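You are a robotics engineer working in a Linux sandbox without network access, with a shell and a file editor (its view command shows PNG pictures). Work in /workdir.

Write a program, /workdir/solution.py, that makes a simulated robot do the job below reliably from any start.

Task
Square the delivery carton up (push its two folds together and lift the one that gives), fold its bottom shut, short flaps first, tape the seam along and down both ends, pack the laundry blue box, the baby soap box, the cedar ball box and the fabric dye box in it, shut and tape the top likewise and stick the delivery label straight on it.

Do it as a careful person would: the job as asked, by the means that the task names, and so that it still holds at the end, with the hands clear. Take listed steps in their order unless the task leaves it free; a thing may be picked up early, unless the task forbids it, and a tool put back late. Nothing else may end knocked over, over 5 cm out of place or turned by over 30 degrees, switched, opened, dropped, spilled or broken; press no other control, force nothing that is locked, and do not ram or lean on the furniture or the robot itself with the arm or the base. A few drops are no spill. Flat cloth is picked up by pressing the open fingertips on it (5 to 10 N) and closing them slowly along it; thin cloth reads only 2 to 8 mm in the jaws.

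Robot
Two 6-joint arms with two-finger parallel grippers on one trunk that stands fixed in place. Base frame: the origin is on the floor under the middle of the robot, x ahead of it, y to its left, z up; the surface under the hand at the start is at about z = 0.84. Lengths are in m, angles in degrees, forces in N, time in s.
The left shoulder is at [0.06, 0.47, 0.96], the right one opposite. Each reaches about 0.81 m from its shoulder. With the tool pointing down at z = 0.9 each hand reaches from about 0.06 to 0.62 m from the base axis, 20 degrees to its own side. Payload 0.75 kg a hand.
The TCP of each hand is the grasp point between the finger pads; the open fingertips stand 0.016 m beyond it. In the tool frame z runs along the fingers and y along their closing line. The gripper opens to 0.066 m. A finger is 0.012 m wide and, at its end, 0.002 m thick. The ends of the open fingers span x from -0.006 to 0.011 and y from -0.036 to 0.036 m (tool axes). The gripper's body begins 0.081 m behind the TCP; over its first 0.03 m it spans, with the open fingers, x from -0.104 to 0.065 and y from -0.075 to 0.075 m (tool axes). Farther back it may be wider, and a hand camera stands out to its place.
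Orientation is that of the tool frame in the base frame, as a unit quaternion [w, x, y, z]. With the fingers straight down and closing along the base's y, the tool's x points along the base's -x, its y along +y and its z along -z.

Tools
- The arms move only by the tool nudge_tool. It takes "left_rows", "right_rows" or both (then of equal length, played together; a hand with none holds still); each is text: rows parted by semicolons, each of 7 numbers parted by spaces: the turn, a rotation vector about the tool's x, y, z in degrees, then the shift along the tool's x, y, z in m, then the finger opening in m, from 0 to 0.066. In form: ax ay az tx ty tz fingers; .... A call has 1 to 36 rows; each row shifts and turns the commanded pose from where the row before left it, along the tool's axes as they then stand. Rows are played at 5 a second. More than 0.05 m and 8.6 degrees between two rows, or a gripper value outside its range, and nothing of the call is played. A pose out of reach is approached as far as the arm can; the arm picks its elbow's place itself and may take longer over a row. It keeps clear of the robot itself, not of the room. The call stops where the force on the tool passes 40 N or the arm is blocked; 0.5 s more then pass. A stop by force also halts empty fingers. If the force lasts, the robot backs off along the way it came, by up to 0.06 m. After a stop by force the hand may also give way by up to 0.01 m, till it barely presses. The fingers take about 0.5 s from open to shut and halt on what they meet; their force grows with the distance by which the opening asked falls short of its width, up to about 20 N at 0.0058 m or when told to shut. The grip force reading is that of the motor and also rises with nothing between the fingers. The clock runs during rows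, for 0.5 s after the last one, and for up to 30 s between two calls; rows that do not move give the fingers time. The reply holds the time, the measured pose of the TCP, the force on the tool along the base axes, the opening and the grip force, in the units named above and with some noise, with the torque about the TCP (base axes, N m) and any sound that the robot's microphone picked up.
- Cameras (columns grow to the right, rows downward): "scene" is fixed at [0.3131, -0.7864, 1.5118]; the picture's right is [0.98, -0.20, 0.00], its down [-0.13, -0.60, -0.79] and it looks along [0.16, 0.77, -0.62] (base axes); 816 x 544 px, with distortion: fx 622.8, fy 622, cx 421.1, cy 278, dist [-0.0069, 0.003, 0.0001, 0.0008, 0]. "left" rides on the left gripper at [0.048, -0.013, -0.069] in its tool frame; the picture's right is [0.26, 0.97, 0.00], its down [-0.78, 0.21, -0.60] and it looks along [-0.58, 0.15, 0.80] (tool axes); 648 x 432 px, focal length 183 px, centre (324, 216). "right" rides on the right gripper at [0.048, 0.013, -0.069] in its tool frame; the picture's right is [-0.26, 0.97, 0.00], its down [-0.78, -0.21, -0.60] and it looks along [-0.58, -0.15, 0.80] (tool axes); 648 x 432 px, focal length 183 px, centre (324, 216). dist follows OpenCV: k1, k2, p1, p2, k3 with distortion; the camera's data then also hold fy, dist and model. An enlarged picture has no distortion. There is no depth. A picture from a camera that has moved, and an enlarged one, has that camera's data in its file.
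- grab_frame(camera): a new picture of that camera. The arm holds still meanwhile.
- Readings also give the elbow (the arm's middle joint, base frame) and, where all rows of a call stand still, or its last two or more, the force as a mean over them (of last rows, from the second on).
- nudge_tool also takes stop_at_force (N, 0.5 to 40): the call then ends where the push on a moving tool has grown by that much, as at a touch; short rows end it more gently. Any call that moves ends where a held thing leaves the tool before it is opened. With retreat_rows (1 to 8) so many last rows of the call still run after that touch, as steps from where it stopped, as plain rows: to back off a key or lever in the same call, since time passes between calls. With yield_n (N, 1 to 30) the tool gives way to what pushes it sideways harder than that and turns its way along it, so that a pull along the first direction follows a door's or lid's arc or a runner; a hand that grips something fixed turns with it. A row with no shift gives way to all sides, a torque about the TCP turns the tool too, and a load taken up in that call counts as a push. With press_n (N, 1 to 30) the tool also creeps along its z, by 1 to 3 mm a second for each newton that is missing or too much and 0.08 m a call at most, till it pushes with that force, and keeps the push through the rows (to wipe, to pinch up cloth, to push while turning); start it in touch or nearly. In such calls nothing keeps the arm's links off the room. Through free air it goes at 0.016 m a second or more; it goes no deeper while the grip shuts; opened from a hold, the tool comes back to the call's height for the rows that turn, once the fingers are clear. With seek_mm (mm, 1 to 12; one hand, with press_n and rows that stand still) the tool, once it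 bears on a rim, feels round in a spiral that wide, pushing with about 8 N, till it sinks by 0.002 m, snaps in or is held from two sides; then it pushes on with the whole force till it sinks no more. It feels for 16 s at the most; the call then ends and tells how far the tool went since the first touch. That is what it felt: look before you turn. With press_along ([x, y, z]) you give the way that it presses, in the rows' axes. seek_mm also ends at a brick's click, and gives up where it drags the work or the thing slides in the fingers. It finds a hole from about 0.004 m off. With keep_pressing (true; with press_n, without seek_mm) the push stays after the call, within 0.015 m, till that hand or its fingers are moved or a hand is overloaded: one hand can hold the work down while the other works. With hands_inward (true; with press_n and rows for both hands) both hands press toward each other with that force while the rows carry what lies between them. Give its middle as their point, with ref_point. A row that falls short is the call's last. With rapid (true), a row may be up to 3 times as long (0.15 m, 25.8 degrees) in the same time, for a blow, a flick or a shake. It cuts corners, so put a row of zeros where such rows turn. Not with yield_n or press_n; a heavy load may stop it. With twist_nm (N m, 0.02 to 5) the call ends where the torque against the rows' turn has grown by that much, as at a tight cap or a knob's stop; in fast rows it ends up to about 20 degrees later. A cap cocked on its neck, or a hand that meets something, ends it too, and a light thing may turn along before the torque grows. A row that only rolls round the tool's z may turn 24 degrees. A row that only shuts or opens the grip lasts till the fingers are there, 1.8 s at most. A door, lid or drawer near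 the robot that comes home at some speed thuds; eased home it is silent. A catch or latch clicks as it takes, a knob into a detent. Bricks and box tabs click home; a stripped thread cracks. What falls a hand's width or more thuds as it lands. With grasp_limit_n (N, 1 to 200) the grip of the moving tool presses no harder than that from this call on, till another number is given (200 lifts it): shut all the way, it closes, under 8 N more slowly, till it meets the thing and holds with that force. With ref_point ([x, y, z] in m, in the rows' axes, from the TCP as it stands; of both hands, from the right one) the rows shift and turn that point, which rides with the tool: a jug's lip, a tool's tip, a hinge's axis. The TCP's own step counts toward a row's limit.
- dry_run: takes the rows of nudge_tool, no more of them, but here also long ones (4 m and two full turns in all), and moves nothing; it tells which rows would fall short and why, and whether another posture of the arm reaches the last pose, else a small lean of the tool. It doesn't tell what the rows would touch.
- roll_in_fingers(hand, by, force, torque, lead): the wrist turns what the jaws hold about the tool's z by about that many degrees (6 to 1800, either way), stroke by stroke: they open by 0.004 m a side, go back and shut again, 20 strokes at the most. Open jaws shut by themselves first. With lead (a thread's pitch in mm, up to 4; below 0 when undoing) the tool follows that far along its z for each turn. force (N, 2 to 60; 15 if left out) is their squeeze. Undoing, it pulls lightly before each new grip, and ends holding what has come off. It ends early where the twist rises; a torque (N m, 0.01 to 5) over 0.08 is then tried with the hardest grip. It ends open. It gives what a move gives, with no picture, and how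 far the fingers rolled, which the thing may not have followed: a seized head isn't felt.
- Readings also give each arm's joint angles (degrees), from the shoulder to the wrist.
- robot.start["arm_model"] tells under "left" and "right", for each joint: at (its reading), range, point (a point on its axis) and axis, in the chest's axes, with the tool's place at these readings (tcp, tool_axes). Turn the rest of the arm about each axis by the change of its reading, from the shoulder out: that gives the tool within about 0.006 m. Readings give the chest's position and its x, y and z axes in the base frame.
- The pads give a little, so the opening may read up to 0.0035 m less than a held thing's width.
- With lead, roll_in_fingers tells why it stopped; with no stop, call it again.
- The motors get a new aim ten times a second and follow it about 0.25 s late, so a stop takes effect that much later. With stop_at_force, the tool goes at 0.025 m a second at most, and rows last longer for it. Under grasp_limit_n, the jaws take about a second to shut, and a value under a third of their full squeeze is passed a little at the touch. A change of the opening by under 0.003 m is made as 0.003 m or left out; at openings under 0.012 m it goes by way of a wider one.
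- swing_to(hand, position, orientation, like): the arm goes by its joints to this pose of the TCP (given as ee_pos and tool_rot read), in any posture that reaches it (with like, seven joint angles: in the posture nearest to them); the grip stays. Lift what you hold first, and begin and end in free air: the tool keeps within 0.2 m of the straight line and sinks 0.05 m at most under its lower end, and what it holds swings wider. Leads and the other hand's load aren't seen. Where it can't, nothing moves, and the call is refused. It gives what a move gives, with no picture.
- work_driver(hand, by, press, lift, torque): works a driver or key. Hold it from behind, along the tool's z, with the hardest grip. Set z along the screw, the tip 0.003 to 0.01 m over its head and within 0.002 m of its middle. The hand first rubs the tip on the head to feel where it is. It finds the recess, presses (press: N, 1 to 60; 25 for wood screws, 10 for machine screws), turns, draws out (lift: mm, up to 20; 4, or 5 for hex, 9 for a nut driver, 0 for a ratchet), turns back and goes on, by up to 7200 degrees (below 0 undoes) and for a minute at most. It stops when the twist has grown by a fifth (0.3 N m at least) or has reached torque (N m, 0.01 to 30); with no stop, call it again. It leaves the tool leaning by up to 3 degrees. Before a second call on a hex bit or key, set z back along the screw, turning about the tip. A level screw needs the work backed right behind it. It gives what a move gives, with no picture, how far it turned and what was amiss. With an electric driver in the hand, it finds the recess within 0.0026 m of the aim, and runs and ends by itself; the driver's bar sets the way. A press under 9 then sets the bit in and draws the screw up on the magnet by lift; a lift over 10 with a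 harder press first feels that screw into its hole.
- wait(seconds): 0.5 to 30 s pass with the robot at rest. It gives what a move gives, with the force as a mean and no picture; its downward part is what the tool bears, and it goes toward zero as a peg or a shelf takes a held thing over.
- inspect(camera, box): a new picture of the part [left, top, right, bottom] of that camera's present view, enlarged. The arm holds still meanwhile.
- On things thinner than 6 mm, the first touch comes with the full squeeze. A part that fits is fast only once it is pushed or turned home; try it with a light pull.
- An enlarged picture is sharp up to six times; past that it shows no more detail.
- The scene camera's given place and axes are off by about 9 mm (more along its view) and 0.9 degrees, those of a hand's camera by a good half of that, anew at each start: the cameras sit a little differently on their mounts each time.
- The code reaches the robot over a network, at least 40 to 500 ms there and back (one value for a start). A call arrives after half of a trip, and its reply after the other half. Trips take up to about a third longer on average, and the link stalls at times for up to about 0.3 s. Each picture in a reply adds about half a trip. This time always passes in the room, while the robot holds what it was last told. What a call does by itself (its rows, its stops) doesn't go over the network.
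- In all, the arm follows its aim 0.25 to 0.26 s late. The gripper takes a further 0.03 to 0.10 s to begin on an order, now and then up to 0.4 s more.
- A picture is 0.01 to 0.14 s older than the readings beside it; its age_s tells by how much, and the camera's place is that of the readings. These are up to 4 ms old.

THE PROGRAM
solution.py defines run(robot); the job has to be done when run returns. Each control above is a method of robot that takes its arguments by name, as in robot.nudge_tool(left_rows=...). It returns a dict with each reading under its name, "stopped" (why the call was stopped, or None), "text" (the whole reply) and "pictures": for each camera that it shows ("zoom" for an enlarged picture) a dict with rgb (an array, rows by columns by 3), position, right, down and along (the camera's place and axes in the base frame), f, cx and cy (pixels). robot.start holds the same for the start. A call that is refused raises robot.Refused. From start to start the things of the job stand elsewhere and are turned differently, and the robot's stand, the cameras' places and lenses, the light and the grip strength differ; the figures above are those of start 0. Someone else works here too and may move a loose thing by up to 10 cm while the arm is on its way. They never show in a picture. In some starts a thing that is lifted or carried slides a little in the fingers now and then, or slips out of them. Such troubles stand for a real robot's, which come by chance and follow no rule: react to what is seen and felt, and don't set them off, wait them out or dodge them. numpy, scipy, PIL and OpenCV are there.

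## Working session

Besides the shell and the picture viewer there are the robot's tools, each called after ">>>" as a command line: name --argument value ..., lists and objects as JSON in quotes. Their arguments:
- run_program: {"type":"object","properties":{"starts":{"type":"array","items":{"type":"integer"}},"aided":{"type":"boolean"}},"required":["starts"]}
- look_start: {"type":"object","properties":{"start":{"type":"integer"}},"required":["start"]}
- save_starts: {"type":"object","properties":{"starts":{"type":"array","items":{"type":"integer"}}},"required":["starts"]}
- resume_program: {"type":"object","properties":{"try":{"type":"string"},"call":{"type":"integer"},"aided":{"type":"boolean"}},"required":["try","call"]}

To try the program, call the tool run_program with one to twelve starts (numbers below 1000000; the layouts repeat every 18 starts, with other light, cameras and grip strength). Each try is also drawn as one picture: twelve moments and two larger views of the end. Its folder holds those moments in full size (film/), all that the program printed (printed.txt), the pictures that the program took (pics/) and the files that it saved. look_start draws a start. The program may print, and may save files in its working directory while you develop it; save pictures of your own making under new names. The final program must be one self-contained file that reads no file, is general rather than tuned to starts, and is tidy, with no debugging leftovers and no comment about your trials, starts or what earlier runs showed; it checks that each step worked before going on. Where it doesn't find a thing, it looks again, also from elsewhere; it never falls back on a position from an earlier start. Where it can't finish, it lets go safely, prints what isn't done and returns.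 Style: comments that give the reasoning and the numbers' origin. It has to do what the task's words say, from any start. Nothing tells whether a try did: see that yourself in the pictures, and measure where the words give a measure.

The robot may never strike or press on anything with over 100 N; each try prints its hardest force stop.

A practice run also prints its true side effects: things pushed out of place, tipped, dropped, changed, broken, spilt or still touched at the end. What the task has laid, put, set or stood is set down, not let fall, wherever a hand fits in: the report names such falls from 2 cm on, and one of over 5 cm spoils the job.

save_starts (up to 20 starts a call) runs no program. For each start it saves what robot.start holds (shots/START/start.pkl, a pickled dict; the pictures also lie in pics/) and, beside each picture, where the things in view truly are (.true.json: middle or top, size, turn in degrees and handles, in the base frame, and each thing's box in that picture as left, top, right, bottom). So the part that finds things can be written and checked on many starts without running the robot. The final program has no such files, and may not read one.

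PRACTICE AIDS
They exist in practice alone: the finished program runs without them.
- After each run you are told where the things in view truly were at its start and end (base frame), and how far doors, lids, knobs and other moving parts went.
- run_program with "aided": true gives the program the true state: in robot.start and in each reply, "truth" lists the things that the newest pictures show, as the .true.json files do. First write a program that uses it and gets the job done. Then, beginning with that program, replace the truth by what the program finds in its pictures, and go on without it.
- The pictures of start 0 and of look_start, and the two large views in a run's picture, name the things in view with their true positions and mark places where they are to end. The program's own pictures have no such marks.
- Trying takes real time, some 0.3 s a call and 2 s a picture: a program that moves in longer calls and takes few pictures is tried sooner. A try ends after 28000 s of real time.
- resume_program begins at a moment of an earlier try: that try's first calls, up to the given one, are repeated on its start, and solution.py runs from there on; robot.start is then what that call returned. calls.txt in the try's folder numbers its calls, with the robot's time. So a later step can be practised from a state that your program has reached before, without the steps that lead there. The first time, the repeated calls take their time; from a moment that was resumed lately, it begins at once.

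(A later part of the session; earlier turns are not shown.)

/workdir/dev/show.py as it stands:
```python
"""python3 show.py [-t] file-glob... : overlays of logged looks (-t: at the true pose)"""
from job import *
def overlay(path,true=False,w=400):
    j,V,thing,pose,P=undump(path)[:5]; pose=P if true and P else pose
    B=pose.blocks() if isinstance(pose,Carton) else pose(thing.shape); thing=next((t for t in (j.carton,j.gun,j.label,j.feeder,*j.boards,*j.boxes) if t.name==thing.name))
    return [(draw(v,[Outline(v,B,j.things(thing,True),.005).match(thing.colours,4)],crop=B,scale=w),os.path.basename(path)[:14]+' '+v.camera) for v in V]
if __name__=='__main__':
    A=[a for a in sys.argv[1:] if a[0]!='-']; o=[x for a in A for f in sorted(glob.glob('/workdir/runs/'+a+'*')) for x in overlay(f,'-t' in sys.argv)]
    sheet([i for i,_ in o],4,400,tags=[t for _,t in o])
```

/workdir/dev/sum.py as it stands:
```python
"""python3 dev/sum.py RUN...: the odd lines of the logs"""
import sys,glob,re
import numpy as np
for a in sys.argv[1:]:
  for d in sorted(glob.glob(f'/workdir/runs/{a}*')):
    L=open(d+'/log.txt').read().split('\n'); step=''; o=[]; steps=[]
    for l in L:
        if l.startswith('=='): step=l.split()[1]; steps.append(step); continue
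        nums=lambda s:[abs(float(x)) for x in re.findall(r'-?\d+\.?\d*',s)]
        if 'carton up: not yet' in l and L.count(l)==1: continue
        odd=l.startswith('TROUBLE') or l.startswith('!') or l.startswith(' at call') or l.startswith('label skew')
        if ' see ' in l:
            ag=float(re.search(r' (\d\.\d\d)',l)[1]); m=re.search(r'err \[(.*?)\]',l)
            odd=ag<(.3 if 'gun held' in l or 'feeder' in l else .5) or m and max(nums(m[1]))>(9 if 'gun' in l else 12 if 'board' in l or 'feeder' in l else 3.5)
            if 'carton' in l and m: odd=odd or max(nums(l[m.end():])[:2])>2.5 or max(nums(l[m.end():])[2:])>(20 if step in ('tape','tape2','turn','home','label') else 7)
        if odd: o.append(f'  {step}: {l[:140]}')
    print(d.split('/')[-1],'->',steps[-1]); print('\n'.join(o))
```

>>> run_program --starts '[9,10,11,12,13,15,16,22]' --aided true

```text
start 9: the program ran to its end; ended at 107 s after 74 calls; force stops 0; side effects: none; picture: runs/112_start9/film.png
truly, at the start (base frame, m): laundry blue box middle [0.434, 0.192, 0.869], turned -91.0 degrees; delivery carton inside top [0.4, -0.115, 0.918], turned -90.0 degrees; baby soap box middle [0.431, 0.082, 0.868], turned -91.0 degrees; cedar ball box middle [0.349, 0.195, 0.87], turned -91.0 degrees; fabric dye box middle [0.347, 0.085, 0.867], turned -91.0 degrees; delivery label middle [0.558, 0.134, 0.926], turned -91.0 degrees; delivery carton left bottom flap middle [0.36, -0.08, 0.848], turned to 0.0 degrees (shut 90.0, open 0.0); delivery carton front bottom flap middle [0.356, -0.115, 0.842], turned to 0.0 degrees (shut 90.0, open 0.0); delivery carton left wall middle [0.445, -0.08, 0.848], turned to 2.0 degrees (shut 90.0, open 0.0); delivery carton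 back bottom flap middle [0.356, -0.265, 0.851], turned to 0.0 degrees (shut 90.0, open 0.0); delivery carton right bottom flap middle [0.36, -0.3, 0.844], turned to -0.0 degrees (shut 90.0, open 0.0); goods board middle [0.478, 0.136, 0.845], turned -91.0 degrees; delivery carton back wall middle [0.445, -0.265, 0.851], turned to 178.0 degrees (shut 90.0, open 0.0); delivery carton left top flap middle [0.53, -0.08, 0.848], turned to 0.0 degrees (shut 90.0, open 0.0); delivery carton front top flap middle [0.534, -0.115, 0.842], turned to 0.0 degrees (shut 90.0, open 0.0); delivery carton right wall middle [0.445, -0.3, 0.844], turned to 2.0 degrees (shut 90.0, open 0.0)
truly, at the end (base frame, m): delivery carton middle [0.445, -0.115, 0.842], turned -90.0 degrees; laundry blue box middle [0.434, 0.192, 0.869], turned -91.0 degrees; delivery carton inside top [0.4, -0.115, 0.918], turned -90.0 degrees; baby soap box middle [0.431, 0.082, 0.868], turned -91.0 degrees; cedar ball box middle [0.349, 0.195, 0.87], turned -91.0 degrees; fabric dye box middle [0.347, 0.085, 0.867], turned -91.0 degrees; delivery label middle [0.558, 0.134, 0.926], turned -91.0 degrees; goods board middle [0.478, 0.136, 0.845], turned -91.0 degrees; red tape gun middle [0.459, -0.483, 0.88], turned 1.0 degrees; label feeder middle [0.584, 0.134, 0.888], turned -91.0 degrees; tape gun board middle [0.46, -0.485, 0.845], turned -89.0 degrees; delivery carton left bottom flap middle [0.36, -0.08, 0.848], turned to 0.0 degrees (shut 90.0, open 0.0); delivery carton left wall middle [0.445, -0.08, 0.848], turned to 2.0 degrees (shut 90.0, open 0.0); delivery carton left top flap middle [0.53, -0.08, 0.848], turned to 0.0 degrees (shut 90.0, open 0.0); delivery carton front bottom flap middle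 [0.356, -0.115, 0.842], turned to 0.0 degrees (shut 90.0, open 0.0); delivery carton right wall middle [0.445, -0.3, 0.844], turned to 2.0 degrees (shut 90.0, open 0.0)
truly, parts that move: delivery carton left bottom flap turns from 90 (shut) to 0 (open) degrees: 0 at the start, 0 to 0 on the way, 0 at the end; delivery carton front bottom flap turns from 90 (shut) to 0 (open) degrees: 0 at the start, 0 to 0 on the way, 0 at the end; delivery carton left wall turns from 90 (shut) to 0 (open) degrees: 2 at the start, 2 to 2 on the way, 2 at the end; delivery carton back bottom flap turns from 90 (shut) to 0 (open) degrees: 0 at the start, 0 to 0 on the way, 0 at the end; delivery carton right bottom flap turns from 90 (shut) to 0 (open) degrees: -0 at the start, -0 to -0 on the way, -0 at the end; delivery carton back wall turns from 90 (shut) to 0 (open) degrees: 178 at the start, 178 to 178 on the way, 178 at the end; delivery carton left top flap turns from 90 (shut) to 0 (open) degrees: 0 at the start, 0 to 0 on the way, 0 at the end; delivery carton front top flap turns from 90 (shut) to 0 (open) degrees: 0 at the start, 0 to 0 on the way, 0 at the end
TROUBLE survey not all the things of the job were found

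start 10: the program ran to its end; ended at 1359 s after 752 calls; force stops 1, the hardest at 40 N; side effects: none; picture: runs/112_start10/film.png
truly, at the start (base frame, m): laundry blue box middle [0.485, 0.25, 0.869], turned -90.0 degrees; delivery carton inside top [0.45, -0.065, 0.918], turned -90.0 degrees; baby soap box middle [0.485, 0.14, 0.868], turned -90.0 degrees; cedar ball box middle [0.4, 0.25, 0.87], turned -90.0 degrees; fabric dye box middle [0.4, 0.14, 0.867], turned -90.0 degrees; delivery label middle [0.61, 0.195, 0.926], turned -90.0 degrees; delivery carton front bottom flap middle [0.406, -0.065, 0.842], turned to 0.0 degrees (shut 90.0, open 0.0); delivery carton left bottom flap middle [0.41, -0.03, 0.848], turned to 0.0 degrees (shut 90.0, open 0.0); delivery carton back bottom flap middle [0.406, -0.215, 0.851], turned to 0.0 degrees (shut 90.0, open 0.0); delivery carton right bottom flap middle [0.41, -0.25, 0.844], turned to -0.0 degrees (shut 90.0, open 0.0); delivery carton left wall middle [0.495, -0.03, 0.848], turned to 2.0 degrees (shut 90.0, open 0.0); delivery carton back wall middle [0.495, -0.215, 0.851], turned to 178.0 degrees (shut 90.0, open 0.0); goods board middle [0.53, 0.195, 0.845], turned -90.0 degrees; delivery carton right wall middle [0.495, -0.25, 0.844], turned to 2.0 degrees (shut 90.0, open 0.0); delivery carton left top flap middle [0.58, -0.03, 0.848], turned to 0.0 degrees (shut 90.0, open 0.0); delivery carton front top flap middle [0.584, -0.065, 0.842], turned to 0.0 degrees (shut 90.0, open 0.0)
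truly, at the end (base frame, m): delivery carton middle [0.328, -0.197, 0.892], turned 131.0 degrees; delivery label middle [0.362, -0.172, 0.945], turned -138.0 degrees; red tape gun middle [0.516, -0.439, 0.88], turned -4.0 degrees; tape gun board middle [0.515, -0.441, 0.845], turned -95.0 degrees; delivery carton left top flap middle [0.432, -0.201, 0.939], turned to 89.9 degrees (shut 90.0, open 0.0); delivery carton left wall middle [0.458, -0.229, 0.892], turned to 88.4 degrees (shut 90.0, open 0.0); delivery carton front top flap middle [0.357, -0.172, 0.943], turned to 90.2 degrees (shut 90.0, open 0.0)
truly, parts that move: delivery carton front bottom flap turns from 90 (shut) to 0 (open) degrees: 0 at the start, -0.1 to 90.3 on the way, 90 at the end; delivery carton left bottom flap turns from 90 (shut) to 0 (open) degrees: 0 at the start, 0 to 144.3 on the way, 89.7 at the end; delivery carton back bottom flap turns from 90 (shut) to 0 (open) degrees: 0 at the start, -0.5 to 90.4 on the way, 90 at the end; delivery carton right bottom flap turns from 90 (shut) to 0 (open) degrees: -0 at the start, -0 to 143.1 on the way, 89.7 at the end; delivery carton left wall turns from 90 (shut) to 0 (open) degrees: 2 at the start, 2 to 132.5 on the way, 88.4 at the end; delivery carton back wall turns from 90 (shut) to 0 (open) degrees: 178 at the start, 47.5 to 178 on the way, 91.6 at the end; delivery carton right wall turns from 90 (shut) to 0 (open) degrees: 2 at the start, 2 to 132.5 on the way, 88.4 at the end; delivery carton left top flap turns from 90 (shut) to 0 (open) degrees: 0 at the start, 0 to 110.4 on the way, 89.9 at the end

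start 11: the program ran to its end; ended at 1391 s after 884 calls; force stops 0; side effects: none; picture: runs/112_start11/film.png
truly, at the start (base frame, m): delivery carton middle [0.444, -0.067, 0.842], turned -90.0 degrees; laundry blue box middle [0.431, 0.24, 0.869], turned -92.0 degrees; delivery carton inside top [0.399, -0.066, 0.918], turned -90.0 degrees; baby soap box middle [0.428, 0.13, 0.868], turned -92.0 degrees; cedar ball box middle [0.346, 0.242, 0.87], turned -92.0 degrees; fabric dye box middle [0.343, 0.132, 0.867], turned -92.0 degrees; delivery label middle [0.554, 0.181, 0.926], turned -92.0 degrees; delivery carton front bottom flap middle [0.355, -0.066, 0.842], turned to 0.0 degrees (shut 90.0, open 0.0); delivery carton left bottom flap middle [0.359, -0.031, 0.848], turned to 0.0 degrees (shut 90.0, open 0.0); delivery carton back bottom flap middle [0.354, -0.216, 0.851], turned to 0.0 degrees (shut 90.0, open 0.0); goods board middle [0.474, 0.183, 0.845], turned -92.0 degrees; delivery carton right bottom flap middle [0.357, -0.251, 0.844], turned to -0.0 degrees (shut 90.0, open 0.0); delivery carton left wall middle [0.444, -0.032, 0.848], turned to 2.0 degrees (shut 90.0, open 0.0); delivery carton back wall middle [0.442, -0.217, 0.851], turned to 178.0 degrees (shut 90.0, open 0.0); label feeder middle [0.58, 0.18, 0.888], turned -92.0 degrees; delivery carton right wall middle [0.442, -0.252, 0.844], turned to 2.0 degrees (shut 90.0, open 0.0)
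truly, at the end (base frame, m): delivery carton middle [0.277, -0.171, 0.892], turned 134.0 degrees; delivery label middle [0.313, -0.144, 0.945], turned -135.0 degrees; red tape gun middle [0.474, -0.436, 0.88], turned -1.0 degrees; tape gun board middle [0.474, -0.439, 0.845], turned -92.0 degrees; delivery carton left wall middle [0.409, -0.197, 0.892], turned to 88.6 degrees (shut 90.0, open 0.0); delivery carton left top flap middle [0.382, -0.171, 0.939], turned to 89.8 degrees (shut 90.0, open 0.0); delivery carton front top flap middle [0.305, -0.145, 0.943], turned to 90.1 degrees (shut 90.0, open 0.0)
truly, parts that move: delivery carton front bottom flap turns from 90 (shut) to 0 (open) degrees: 0 at the start, -0.1 to 90.4 on the way, 90 at the end; delivery carton left bottom flap turns from 90 (shut) to 0 (open) degrees: 0 at the start, -0.3 to 150.3 on the way, 89.7 at the end; delivery carton back bottom flap turns from 90 (shut) to 0 (open) degrees: 0 at the start, 0 to 90.4 on the way, 90 at the end; delivery carton right bottom flap turns from 90 (shut) to 0 (open) degrees: -0 at the start, -0 to 147.2 on the way, 89.7 at the end; delivery carton left wall turns from 90 (shut) to 0 (open) degrees: 2 at the start, 2 to 133 on the way, 88.6 at the end; delivery carton back wall turns from 90 (shut) to 0 (open) degrees: 178 at the start, 47 to 178 on the way, 91.4 at the end; delivery carton right wall turns from 90 (shut) to 0 (open) degrees: 2 at the start, 2 to 133 on the way, 88.6 at the end; delivery carton left top flap turns from 90 (shut) to 0 (open) degrees: 0 at the start, 0 to 110 on the way, 89.8 at the end

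start 12: the program ran to its end; ended at 220 s after 134 calls; force stops 0; side effects: none; picture: runs/112_start12/film.png
truly, at the start (base frame, m): delivery carton middle [0.445, -0.115, 0.842], turned -90.0 degrees; laundry blue box middle [0.435, 0.2, 0.869], turned -90.0 degrees; delivery carton inside top [0.4, -0.115, 0.918], turned -90.0 degrees; baby soap box middle [0.435, 0.09, 0.868], turned -90.0 degrees; cedar ball box middle [0.35, 0.2, 0.87], turned -90.0 degrees; fabric dye box middle [0.35, 0.09, 0.867], turned -90.0 degrees; delivery label middle [0.56, 0.145, 0.926], turned -90.0 degrees; goods board middle [0.48, 0.145, 0.845], turned -90.0 degrees; delivery carton left bottom flap middle [0.36, -0.08, 0.848], turned to 0.0 degrees (shut 90.0, open 0.0); delivery carton front bottom flap middle [0.356, -0.115, 0.842], turned to 0.0 degrees (shut 90.0, open 0.0); delivery carton back bottom flap middle [0.356, -0.265, 0.851], turned to 0.0 degrees (shut 90.0, open 0.0); label feeder middle [0.586, 0.145, 0.888], turned -90.0 degrees; delivery carton left wall middle [0.445, -0.08, 0.848], turned to 2.0 degrees (shut 90.0, open 0.0); delivery carton right bottom flap middle [0.36, -0.3, 0.844], turned to -0.0 degrees (shut 90.0, open 0.0); delivery carton back wall middle [0.445, -0.265, 0.851], turned to 178.0 degrees (shut 90.0, open 0.0); delivery carton right wall middle [0.445, -0.3, 0.844], turned to 2.0 degrees (shut 90.0, open 0.0)
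truly, at the end (base frame, m): laundry blue box middle [0.435, 0.2, 0.869], turned -90.0 degrees; baby soap box middle [0.435, 0.09, 0.868], turned -90.0 degrees; cedar ball box middle [0.35, 0.2, 0.87], turned -90.0 degrees; fabric dye box middle [0.35, 0.09, 0.867], turned -90.0 degrees; delivery label middle [0.56, 0.145, 0.926], turned -90.0 degrees; delivery carton back bottom flap middle [0.359, -0.191, 0.974], turned to 0.0 degrees (shut 90.0, open 0.0); delivery carton left bottom flap middle [0.36, -0.041, 0.909], turned to -0.1 degrees (shut 90.0, open 0.0); delivery carton back wall middle [0.448, -0.19, 0.973], turned to 121.5 degrees (shut 90.0, open 0.0); delivery carton left wall middle [0.445, -0.039, 0.909], turned to 58.5 degrees (shut 90.0, open 0.0); delivery carton right bottom flap middle [0.364, -0.264, 0.907], turned to 0.1 degrees (shut 90.0, open 0.0); delivery carton right wall middle [0.449, -0.262, 0.907], turned to 58.5 degrees (shut 90.0, open 0.0); delivery carton left top flap middle [0.53, -0.037, 0.909], turned to 0.0 degrees (shut 90.0, open 0.0); delivery carton back top flap middle [0.537, -0.188, 0.973], turned to 0.0 degrees (shut 90.0, open 0.0); delivery carton front bottom flap middle [0.357, -0.113, 0.842], turned to -0.0 degrees (shut 90.0, open 0.0); goods board middle [0.48, 0.145, 0.845], turned -90.0 degrees; delivery carton right top flap middle [0.534, -0.26, 0.907], turned to -0.0 degrees (shut 90.0, open 0.0)
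truly, parts that move: delivery carton left bottom flap turns from 90 (shut) to 0 (open) degrees: 0 at the start, -0.1 to 0 on the way, -0.1 at the end; delivery carton front bottom flap turns from 90 (shut) to 0 (open) degrees: 0 at the start, -0.1 to 0 on the way, -0 at the end; delivery carton back bottom flap turns from 90 (shut) to 0 (open) degrees: 0 at the start, 0 to 0 on the way, 0 at the end; delivery carton left wall turns from 90 (shut) to 0 (open) degrees: 2 at the start, 2 to 131.2 on the way, 58.5 at the end; delivery carton right bottom flap turns from 90 (shut) to 0 (open) degrees: -0 at the start, -0 to 0.1 on the way, 0.1 at the end; delivery carton back wall turns from 90 (shut) to 0 (open) degrees: 178 at the start, 48.8 to 178 on the way, 121.5 at the end; delivery carton right wall turns from 90 (shut) to 0 (open) degrees: 2 at the start, 2 to 58.5 on the way, 58.5 at the end; delivery carton left top flap turns from 90 (shut) to 0 (open) degrees: 0 at the start, 0 to 0 on the way, 0 at the end
TROUBLE square six tries to square the carton up failed

start 13: the program ran to its end; ended at 1058 s after 737 calls; force stops 0; side effects: none; picture: runs/112_start13/film.png
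truly, at the start (base frame, m): laundry blue box middle [0.435, 0.2, 0.869], turned -90.0 degrees; delivery carton inside top [0.4, -0.115, 0.918], turned -90.0 degrees; baby soap box middle [0.435, 0.09, 0.868], turned -90.0 degrees; cedar ball box middle [0.35, 0.2, 0.87], turned -90.0 degrees; fabric dye box middle [0.35, 0.09, 0.867], turned -90.0 degrees; delivery label middle [0.56, 0.145, 0.926], turned -90.0 degrees; delivery carton left bottom flap middle [0.36, -0.08, 0.848], turned to 0.0 degrees (shut 90.0, open 0.0); delivery carton front bottom flap middle [0.356, -0.115, 0.842], turned to 0.0 degrees (shut 90.0, open 0.0); delivery carton back bottom flap middle [0.356, -0.265, 0.851], turned to 0.0 degrees (shut 90.0, open 0.0); delivery carton left wall middle [0.445, -0.08, 0.848], turned to 2.0 degrees (shut 90.0, open 0.0); delivery carton right bottom flap middle [0.36, -0.3, 0.844], turned to -0.0 degrees (shut 90.0, open 0.0); delivery carton back wall middle [0.445, -0.265, 0.851], turned to 178.0 degrees (shut 90.0, open 0.0); goods board middle [0.48, 0.145, 0.845], turned -90.0 degrees; delivery carton right wall middle [0.445, -0.3, 0.844], turned to 2.0 degrees (shut 90.0, open 0.0); delivery carton left top flap middle [0.53, -0.08, 0.848], turned to 0.0 degrees (shut 90.0, open 0.0); delivery carton front top flap middle [0.534, -0.115, 0.842], turned to 0.0 degrees (shut 90.0, open 0.0)
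truly, at the end (base frame, m): delivery carton middle [0.282, -0.171, 0.892], turned 134.0 degrees; delivery label middle [0.314, -0.142, 0.945], turned -135.0 degrees; red tape gun middle [0.474, -0.471, 0.88], turned 1.0 degrees; tape gun board middle [0.477, -0.474, 0.845], turned -90.0 degrees; delivery carton left wall middle [0.413, -0.197, 0.892], turned to 87.4 degrees (shut 90.0, open 0.0); delivery carton left top flap middle [0.385, -0.17, 0.939], turned to 89.8 degrees (shut 90.0, open 0.0); delivery carton front top flap middle [0.31, -0.145, 0.943], turned to 90.1 degrees (shut 90.0, open 0.0)
truly, parts that move: delivery carton left bottom flap turns from 90 (shut) to 0 (open) degrees: 0 at the start, 0 to 146.3 on the way, 89.7 at the end; delivery carton front bottom flap turns from 90 (shut) to 0 (open) degrees: 0 at the start, -0.1 to 90.3 on the way, 90 at the end; delivery carton back bottom flap turns from 90 (shut) to 0 (open) degrees: 0 at the start, 0 to 90.3 on the way, 90 at the end; delivery carton left wall turns from 90 (shut) to 0 (open) degrees: 2 at the start, 2 to 132.3 on the way, 87.4 at the end; delivery carton right bottom flap turns from 90 (shut) to 0 (open) degrees: -0 at the start, -0 to 145.3 on the way, 89.7 at the end; delivery carton back wall turns from 90 (shut) to 0 (open) degrees: 178 at the start, 47.7 to 178 on the way, 92.6 at the end; delivery carton right wall turns from 90 (shut) to 0 (open) degrees: 2 at the start, 2 to 88.3 on the way, 87.4 at the end; delivery carton left top flap turns from 90 (shut) to 0 (open) degrees: 0 at the start, 0 to 109.1 on the way, 89.8 at the end

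start 15: the program ran to its end; ended at 1678 s after 1237 calls; force stops 0; side effects: none; picture: runs/112_start15/film.png
truly, at the start (base frame, m): delivery carton middle [0.445, -0.065, 0.842], turned -90.0 degrees; laundry blue box middle [0.437, 0.248, 0.869], turned -90.0 degrees; delivery carton inside top [0.4, -0.065, 0.918], turned -90.0 degrees; baby soap box middle [0.437, 0.138, 0.868], turned -90.0 degrees; cedar ball box middle [0.352, 0.248, 0.87], turned -90.0 degrees; fabric dye box middle [0.352, 0.138, 0.867], turned -90.0 degrees; delivery label middle [0.562, 0.194, 0.926], turned -90.0 degrees; delivery carton front bottom flap middle [0.356, -0.065, 0.842], turned to 0.0 degrees (shut 90.0, open 0.0); delivery carton left bottom flap middle [0.36, -0.03, 0.848], turned to 0.0 degrees (shut 90.0, open 0.0); goods board middle [0.482, 0.193, 0.845], turned -90.0 degrees; delivery carton back bottom flap middle [0.356, -0.215, 0.851], turned to 0.0 degrees (shut 90.0, open 0.0); delivery carton left wall middle [0.445, -0.03, 0.848], turned to 2.0 degrees (shut 90.0, open 0.0); delivery carton right bottom flap middle [0.36, -0.25, 0.844], turned to -0.0 degrees (shut 90.0, open 0.0); delivery carton back wall middle [0.445, -0.215, 0.851], turned to 178.0 degrees (shut 90.0, open 0.0); label feeder middle [0.588, 0.194, 0.888], turned -90.0 degrees; delivery carton right wall middle [0.445, -0.25, 0.844], turned to 2.0 degrees (shut 90.0, open 0.0)
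truly, at the end (base frame, m): delivery carton middle [0.286, -0.174, 0.892], turned 137.0 degrees; delivery label middle [0.321, -0.147, 0.945], turned -131.0 degrees; red tape gun middle [0.467, -0.426, 0.88], turned -4.0 degrees; tape gun board middle [0.47, -0.43, 0.845], turned -95.0 degrees; delivery carton left top flap middle [0.395, -0.169, 0.939], turned to 89.9 degrees (shut 90.0, open 0.0); delivery carton left wall middle [0.422, -0.195, 0.892], turned to 92.2 degrees (shut 90.0, open 0.0); delivery carton front top flap middle [0.312, -0.146, 0.943], turned to 90.2 degrees (shut 90.0, open 0.0); goods board middle [0.482, 0.193, 0.845], turned -90.0 degrees
truly, parts that move: delivery carton front bottom flap turns from 90 (shut) to 0 (open) degrees: 0 at the start, -0.1 to 90.3 on the way, 90 at the end; delivery carton left bottom flap turns from 90 (shut) to 0 (open) degrees: 0 at the start, -0.1 to 165.4 on the way, 89.7 at the end; delivery carton back bottom flap turns from 90 (shut) to 0 (open) degrees: 0 at the start, 0 to 90.4 on the way, 90 at the end; delivery carton left wall turns from 90 (shut) to 0 (open) degrees: 2 at the start, 2 to 133.3 on the way, 92.2 at the end; delivery carton right bottom flap turns from 90 (shut) to 0 (open) degrees: -0 at the start, -0 to 163 on the way, 89.7 at the end; delivery carton back wall turns from 90 (shut) to 0 (open) degrees: 178 at the start, 46.7 to 178 on the way, 87.8 at the end; delivery carton right wall turns from 90 (shut) to 0 (open) degrees: 2 at the start, 2 to 92.4 on the way, 92.2 at the end; delivery carton left top flap turns from 90 (shut) to 0 (open) degrees: 0 at the start, 0 to 109.4 on the way, 89.9 at the end

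start 16: the program ran to its end; ended at 1494 s after 1005 calls; force stops 0; side effects: none; picture: runs/112_start16/film.png
truly, at the start (base frame, m): laundry blue box middle [0.432, 0.196, 0.869], turned -92.0 degrees; delivery carton inside top [0.4, -0.115, 0.918], turned -90.0 degrees; baby soap box middle [0.427, 0.086, 0.868], turned -92.0 degrees; cedar ball box middle [0.347, 0.199, 0.87], turned -92.0 degrees; fabric dye box middle [0.342, 0.089, 0.867], turned -92.0 degrees; delivery label middle [0.554, 0.136, 0.926], turned -92.0 degrees; delivery carton front bottom flap middle [0.356, -0.115, 0.842], turned to 0.0 degrees (shut 90.0, open 0.0); delivery carton left bottom flap middle [0.36, -0.08, 0.848], turned to 0.0 degrees (shut 90.0, open 0.0); delivery carton back bottom flap middle [0.356, -0.265, 0.851], turned to 0.0 degrees (shut 90.0, open 0.0); delivery carton left wall middle [0.445, -0.08, 0.848], turned to 2.0 degrees (shut 90.0, open 0.0); goods board middle [0.474, 0.139, 0.845], turned -92.0 degrees; delivery carton back wall middle [0.445, -0.265, 0.851], turned to 178.0 degrees (shut 90.0, open 0.0); delivery carton right bottom flap middle [0.36, -0.3, 0.844], turned to -0.0 degrees (shut 90.0, open 0.0); delivery carton right wall middle [0.445, -0.3, 0.844], turned to 2.0 degrees (shut 90.0, open 0.0); delivery carton left top flap middle [0.53, -0.08, 0.848], turned to 0.0 degrees (shut 90.0, open 0.0); delivery carton front top flap middle [0.534, -0.115, 0.842], turned to 0.0 degrees (shut 90.0, open 0.0)
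truly, at the end (base frame, m): delivery carton middle [0.289, -0.181, 0.892], turned 136.0 degrees; delivery label middle [0.318, -0.149, 0.945], turned -134.0 degrees; red tape gun middle [0.463, -0.467, 0.88], turned 1.0 degrees; tape gun board middle [0.464, -0.471, 0.845], turned -90.0 degrees; delivery carton left top flap middle [0.392, -0.175, 0.939], turned to 89.8 degrees (shut 90.0, open 0.0); delivery carton left wall middle [0.421, -0.2, 0.892], turned to 88.2 degrees (shut 90.0, open 0.0); delivery carton front top flap middle [0.315, -0.153, 0.943], turned to 90.1 degrees (shut 90.0, open 0.0)
truly, parts that move: delivery carton front bottom flap turns from 90 (shut) to 0 (open) degrees: 0 at the start, -0.1 to 90.3 on the way, 90 at the end; delivery carton left bottom flap turns from 90 (shut) to 0 (open) degrees: 0 at the start, 0 to 164.5 on the way, 89.7 at the end; delivery carton back bottom flap turns from 90 (shut) to 0 (open) degrees: 0 at the start, 0 to 90.4 on the way, 90.1 at the end; delivery carton left wall turns from 90 (shut) to 0 (open) degrees: 2 at the start, 2 to 132.5 on the way, 88.2 at the end; delivery carton back wall turns from 90 (shut) to 0 (open) degrees: 178 at the start, 47.5 to 178 on the way, 91.8 at the end; delivery carton right bottom flap turns from 90 (shut) to 0 (open) degrees: -0 at the start, -0 to 164.8 on the way, 89.7 at the end; delivery carton right wall turns from 90 (shut) to 0 (open) degrees: 2 at the start, 2 to 132.5 on the way, 88.2 at the end; delivery carton left top flap turns from 90 (shut) to 0 (open) degrees: 0 at the start, 0 to 108.4 on the way, 89.8 at the end

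start 22: the program crashed; ended at 588 s after 356 calls; force stops 0; side effects: pc carton front bottom is still touched; pc gun is still touched; picture: runs/112_start22/film.png
truly, at the start (base frame, m): laundry blue box middle [0.535, 0.15, 0.869], turned -90.0 degrees; delivery carton inside top [0.5, -0.165, 0.918], turned -90.0 degrees; baby soap box middle [0.535, 0.04, 0.868], turned -90.0 degrees; cedar ball box middle [0.45, 0.15, 0.87], turned -90.0 degrees; fabric dye box middle [0.45, 0.04, 0.867], turned -90.0 degrees; delivery label middle [0.66, 0.095, 0.926], turned -90.0 degrees; delivery carton front bottom flap middle [0.456, -0.165, 0.842], turned to 0.0 degrees (shut 90.0, open 0.0); delivery carton left bottom flap middle [0.46, -0.13, 0.848], turned to 0.0 degrees (shut 90.0, open 0.0); delivery carton back bottom flap middle [0.456, -0.315, 0.851], turned to 0.0 degrees (shut 90.0, open 0.0); delivery carton right bottom flap middle [0.46, -0.35, 0.844], turned to -0.0 degrees (shut 90.0, open 0.0); delivery carton left wall middle [0.545, -0.13, 0.848], turned to 2.0 degrees (shut 90.0, open 0.0); delivery carton back wall middle [0.545, -0.315, 0.851], turned to 178.0 degrees (shut 90.0, open 0.0); delivery carton right wall middle [0.545, -0.35, 0.844], turned to 2.0 degrees (shut 90.0, open 0.0); goods board middle [0.58, 0.095, 0.845], turned -90.0 degrees; delivery carton left top flap middle [0.63, -0.13, 0.848], turned to 0.0 degrees (shut 90.0, open 0.0); delivery carton front top flap middle [0.634, -0.165, 0.842], turned to 0.0 degrees (shut 90.0, open 0.0)
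truly, at the end (base frame, m): delivery carton middle [0.549, -0.089, 0.966], turned 141.0 degrees; laundry blue box middle [0.536, 0.154, 0.869], turned -91.0 degrees; delivery carton inside top [0.501, -0.149, 1.011], turned 141.0 degrees; baby soap box middle [0.535, 0.044, 0.868], turned -91.0 degrees; cedar ball box middle [0.451, 0.155, 0.87], turned -91.0 degrees; fabric dye box middle [0.45, 0.045, 0.867], turned -91.0 degrees; delivery label middle [0.66, 0.097, 0.926], turned -91.0 degrees; delivery carton right bottom flap middle [0.44, -0.101, 1.013], turned to 90.0 degrees (shut 90.0, open 0.0); delivery carton right wall middle [0.412, -0.076, 0.966], turned to 87.6 degrees (shut 90.0, open 0.0); delivery carton front bottom flap middle [0.525, -0.119, 1.017], turned to 90.3 degrees (shut 90.0, open 0.0); red tape gun middle [0.339, -0.257, 1.155], turned 0.0 degrees; delivery carton back bottom flap middle [0.451, -0.2, 1.055], turned to 7.5 degrees (shut 90.0, open 0.0); delivery carton back wall middle [0.447, -0.204, 0.966], turned to 92.4 degrees (shut 90.0, open 0.0); delivery carton right top flap middle [0.412, -0.077, 0.881], turned to 1.2 degrees (shut 90.0, open 0.0); delivery carton left bottom flap middle [0.556, -0.192, 1.013], turned to 90.0 degrees (shut 90.0, open 0.0); delivery carton back top flap middle [0.447, -0.204, 0.878], turned to 0.1 degrees (shut 90.0, open 0.0)
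truly, parts that move: delivery carton front bottom flap turns from 90 (shut) to 0 (open) degrees: 0 at the start, -1.5 to 90.3 on the way, 90.3 at the end; delivery carton left bottom flap turns from 90 (shut) to 0 (open) degrees: 0 at the start, -1.4 to 143.3 on the way, 90 at the end; delivery carton back bottom flap turns from 90 (shut) to 0 (open) degrees: 0 at the start, -3.1 to 7.7 on the way, 7.5 at the end; delivery carton right bottom flap turns from 90 (shut) to 0 (open) degrees: -0 at the start, -0 to 142.5 on the way, 90 at the end; delivery carton left wall turns from 90 (shut) to 0 (open) degrees: 2 at the start, 2 to 132.7 on the way, 87.7 at the end; delivery carton back wall turns from 90 (shut) to 0 (open) degrees: 178 at the start, 47.3 to 178 on the way, 92.4 at the end; delivery carton right wall turns from 90 (shut) to 0 (open) degrees: 2 at the start, 2 to 88.9 on the way, 87.6 at the end; delivery carton left top flap turns from 90 (shut) to 0 (open) degrees: 0 at the start, 0 to 0 on the way, 0 at the end
```

```bash
cd /workdir; python3 dev/sum.py 112 | cut -c1-190
```

```text
112_start10 -> finished
  tape: [204] see carton 0.82 [414 -158 965] s 122 sh 94 [85 90 89 90] err [2.6 0.9 -1.5] 0.4 2.7 [-5 0 -1 0]
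  tape: [239] see carton 0.81 [408 -162 967] s 120 sh 94 [90 90 91 90] err [-0. -4.9 0.4] -0.3 2.0 [0 0 0 -1]
  tape: [251] see carton 0.74 [410 -160 968] s 121 sh 93 [89 90 90 90] err [0. -4.8 0.9] -0.1 1.7 [-1 0 0 0]
  tape: [262] see carton 0.67 [416 -166 968] s 124 sh 92 [92 90 90 90] err [-0. -9. 1.7] 0.8 0.1 [1 0 0 0]
  tape: ! tape the bottom: a move was stopped: stopped in row 4 (right hand): the force on the tool passed its limit at 40 N (the readings are from 
  tape:  at call 263 move:296 < cut_tape:283 < tape:220 < <lambda>:45 < attempt:79
  tape2: [656] see carton 0.74 [384 -147 892] s 131 sh 89 [91 90 92 88] err [-0. -3.9 0.1] -0.4 0.5 [1 0 2 -2]
  tape2: [676] see carton 0.71 [385 -147 893] s 131 sh 89 [89 90 88 89] err [-0.6 -3.6 0.4] -0.0 0.5 [-1 0 -2 -1]
  tape2: [676] see gun held 0.41 roller err [-1 -3 -10] piv -3.2 true 1.0 [-69 19 -53]
  label: label skew 0.7702094175505749
112_start11 -> finished
  tape: [281] see carton 0.84 [377 -159 966] s 125 sh 91 [92 90 89 90] err [-1.1 4. -0. ] -0.6 -0.2 [2 0 -1 0]
  tape: ! tape the bottom: not yet
  tape: [395] see gun held 0.65 roller err [-3 2 -10] piv -6.2 true -2.0 [-70 15 -57]
  pack4: ! pack the fabric dye box: what the left hand held has slipped out
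  pack4:  at call 618 check_loads:246 < play:337 < move:289 < pick_box:80 < pack:173 < <lambda>:38 < attempt:79
  pack4: [632] see fabric 0.62 err [-1.5 0.4 4. ] yaw -1.3
  pack4: ! pack the fabric dye box: not yet
  label: label skew 1.1243537231995049
112_start12 -> square
  square: ! square the carton up: not yet
  square: ! square the carton up: the right hand has no free way to [0.412 -0.345 0.913]
  square:  at call 90 travel:77 < travel:27 < open_tube:33 < square_up:58 < attempt:79
  square: ! square the carton up: not yet
  square: ! square the carton up: the right hand has no free way to [0.413 -0.345 0.912]
  square:  at call 99 travel:77 < travel:27 < open_tube:33 < square_up:58 < attempt:79
  square: ! square the carton up: not yet
  square: ! square the carton up: the right hand has no free way to [0.413 -0.345 0.912]
  square:  at call 108 travel:77 < travel:27 < open_tube:33 < square_up:58 < attempt:79
  square: ! square the carton up: not yet
  square: ! square the carton up: the right hand has no free way to [0.413 -0.345 0.912]
  square:  at call 117 travel:77 < travel:27 < open_tube:33 < square_up:58 < attempt:79
  square: ! square the carton up: not yet
  square: ! square the carton up: the right hand has no free way to [0.413 -0.345 0.912]
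  square:  at call 126 travel:77 < travel:27 < open_tube:33 < square_up:58 < attempt:79
  square: ! square the carton up: not yet
  square: TROUBLE six tries to square the carton up failed call 135
  square:  at call 135 achieve:73 < go:81
112_start13 -> finished
  pack2: [421] see baby held 0.35 err [-0.4 1.9 -1.2] yaw 0.2 tilt 16
  label: label skew 1.090865443474712
112_start15 -> finished
  tape: ! tape the bottom: the gun has slid in the jaws
  tape:  at call 199 check_gun:97 < take_gun:80 < tape:212 < <lambda>:45 < attempt:79
  tape: ! tape the bottom: not yet
  tape: ! tape the bottom: not yet
  tape2: ! tape the top: not yet
  tape2: ! tape the top: not yet
  tape2: ! Even after three strips, the tape does not show everywhere.
  label: label skew 2.264898784115104
112_start16 -> finished
  tape: [261] see carton 0.86 [371 -153 966] s 125 sh 91 [92 90 89 90] err [-1.4 5.6 -0.4] -0.9 -0.5 [1 0 -1 0]
  tape: [274] see carton 0.81 [372 -154 965] s 125 sh 91 [92 90 88 90] err [-1.2 5. -1.3] -0.9 -0.5 [1 0 -2 0]
  tape2: ! tape the top: not yet
  tape2: ! tape the top: not yet
  tape2: ! Even after three strips, the tape does not show everywhere.
  label: label skew -0.021267507130772856
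112_start22 -> tape
  square: ! square the carton up: not yet
  square: ! square the carton up: not yet
  crease: [168] see carton 0.79 [432 -162 967] s 120 sh 92 [1 88 -3 89] err [0.3 0.2 0.2] -0.2 -0.3 [1 2 -2 9]
  long: [176] see carton 0.87 [433 -162 966] s 120 sh 92 [1 88 -3 89] err [0.7 0.1 -0. ] -0.3 -0.3 [1 2 -2 9]
  long: [190] see carton 0.74 [508 -141 966] s 137 sh 93 [43 90 44 90] err [0.9 -1. 0.2] 0.4 0.2 [1 2 37 3]
  long: ! fold the long bottom flaps: not yet
  long: ! slide the carton back: the right hand cannot reach the end of the carton
  long:  at call 190 shift_carton:32 < <lambda>:68 < attempt:79
  long: [199] see carton 0.74 [508 -141 966] s 137 sh 93 [43 91 47 90] err [0.7 -0.9 -0. ] 0.3 0.3 [1 2 40 3]
  long: [216] see carton 0.79 [510 -141 966] s 137 sh 93 [50 90 56 90] err [0.6 -0.7 0.2] 0.4 0.4 [2 1 49 3]
  tape: ! slide the carton back: the right hand cannot reach the end of the carton
  tape:  at call 216 shift_carton:32 < <lambda>:68 < attempt:79
  tape: [225] see carton 0.79 [510 -141 966] s 137 sh 93 [50 90 56 90] err [0.6 -0.9 0.2] 0.3 0.3 [2 1 49 3]
  tape: ! tape the bottom: the gun has slid in the jaws
  tape:  at call 251 check_gun:97 < take_gun:80 < tape:212 < <lambda>:45 < attempt:79
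  tape: [273] see carton 0.80 [510 -141 966] s 137 sh 93 [50 90 55 90] err [0.6 -0.8 0.1] 0.3 0.3 [2 1 47 3]
  tape: ! tape the bottom: not yet
  tape: ! slide the carton back: the right hand cannot reach the end of the carton
  tape:  at call 273 shift_carton:32 < <lambda>:68 < attempt:79
  tape: [282] see carton 0.79 [510 -141 966] s 137 sh 93 [50 90 55 90] err [0.3 -0.8 0.1] 0.3 0.1 [2 1 47 3]
  tape: [301] see carton 0.68 [510 -142 966] s 137 sh 92 [48 91 70 90] err [0.5 -1.7 0. ] 0.2 -0.2 [0 2 62 3]
  tape: ! tape the bottom: the right hand has no free way to [0.807 -0.345 1.147]
  tape:  at call 302 travel:77 < travel:27 < tape_first_wall:236 < tape:215 < <lambda>:45 < attempt:79
  tape: [323] see carton 0.79 [501 -145 966] s 140 sh 92 [55 90 60 90] err [0.6 -0.3 0.2] 0.1 0.0 [2 1 52 4]
  tape: ! tape the bottom: not yet
  tape: ! slide the carton back: the right hand cannot reach the end of the carton
  tape:  at call 323 shift_carton:32 < <lambda>:68 < attempt:79
  tape: [332] see carton 0.78 [501 -146 967] s 140 sh 93 [55 90 59 90] err [0.6 -0.5 0.3] 0.1 0.2 [2 1 52 4]
  tape: [353] see carton 0.67 [500 -146 966] s 140 sh 93 [51 90 67 90] err [-0.4 -1.1 0.2] 0.0 0.3 [-1 2 60 4]
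  tape: ! tape the bottom: the right hand has no free way to [0.808 -0.334 1.147]
  tape:  at call 357 travel:77 < travel:27 < tape_first_wall:236 < tape:215 < <lambda>:45 < attempt:79
112_start9 -> survey
  survey: [57] see laundry 0.48 err [0.2 -0.2 -0.1] yaw -0.6
  survey: [57] see board 0.18 err [1.7 4.9 0.4] yaw -0.8
  survey: [66] see laundry 0.27 err [6.3 0.5 -0.1] yaw -8.0
  survey: [66] see board 0.15 err [0.4 3.9 0.5] yaw -0.9
  survey: [75] see board 0.18 err [2. 4.2 0.4] yaw -0.8
  survey: TROUBLE not all the things of the job were found call 75
  survey:  at call 75 survey:145 < go:81
```

```bash
cd /workdir; cut -c1-150 runs/112_start9/log.txt | head -30; ls runs/112_start9/looks; rm -f /tmp/m.png; cd dev; python3 show.py -t 112_start9/looks/057_laundry 112_start9/looks/057_goods_board 112_start9/looks/057_tape_gun_board
```

```text
== survey call 1 t=0 made 0
calibrated [0.451 -0.106 0.982] [0.79 0.83 0.96 0.97 0.8 1. 0.85 0.89 1. 0.95 0.92 0.92 1. 1. 0.4 1. 1. 1. 0.92]
gauge [6 9 0] 1.0 [[0.7, 0.2, -0.2, 1.3, 2.0, -1.4], [1.0, -0.2, -0.5, 1.1, -3.4, -3.7]]
edge 0.2752051364495845 0.34342105263157896
[57] see gun 0.80 err [3.6 2. -0. ] yaw 1.3
[57] see laundry 0.48 err [0.2 -0.2 -0.1] yaw -0.6
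[57] see baby 0.96 err [0.4 -0.4 0. ] yaw -0.6
[57] see cedar 0.90 err [-0.1 -1.1 -0. ] yaw -0.6
[57] see fabric 0.88 err [-1. -2.1 0. ] yaw -0.5
[57] see feeder 0.54 err [0.7 -1.6 0.3] yaw -0.5
[57] see label 0.75 err [-1.7 0.2 -0.1] yaw -0.4
[57] see board 0.96 err [2. 1.4 -0.3] yaw 0.4
[57] see board 0.18 err [1.7 4.9 0.4] yaw -0.8
[66] see laundry 0.27 err [6.3 0.5 -0.1] yaw -8.0
[66] see board 0.15 err [0.4 3.9 0.5] yaw -0.9
[75] see laundry 0.50 err [0.6 -0.6 -0.1] yaw -0.4
[75] see board 0.18 err [2. 4.2 0.4] yaw -0.8
TROUBLE not all the things of the job were found call 75
 at call 75 survey:145 < go:81
048_cal.pkl
057_baby_soap_box.pkl
057_cedar_ball_box.pkl
057_fabric_dye_box.pkl
057_goods_board.pkl
057_label.pkl
057_label_feeder.pkl
057_laundry_blue_box.pkl
057_tape_gun.pkl
057_tape_gun_board.pkl
066_goods_board.pkl
066_laundry_blue_box.pkl
075_goods_board.pkl
075_laundry_blue_box.pkl
```

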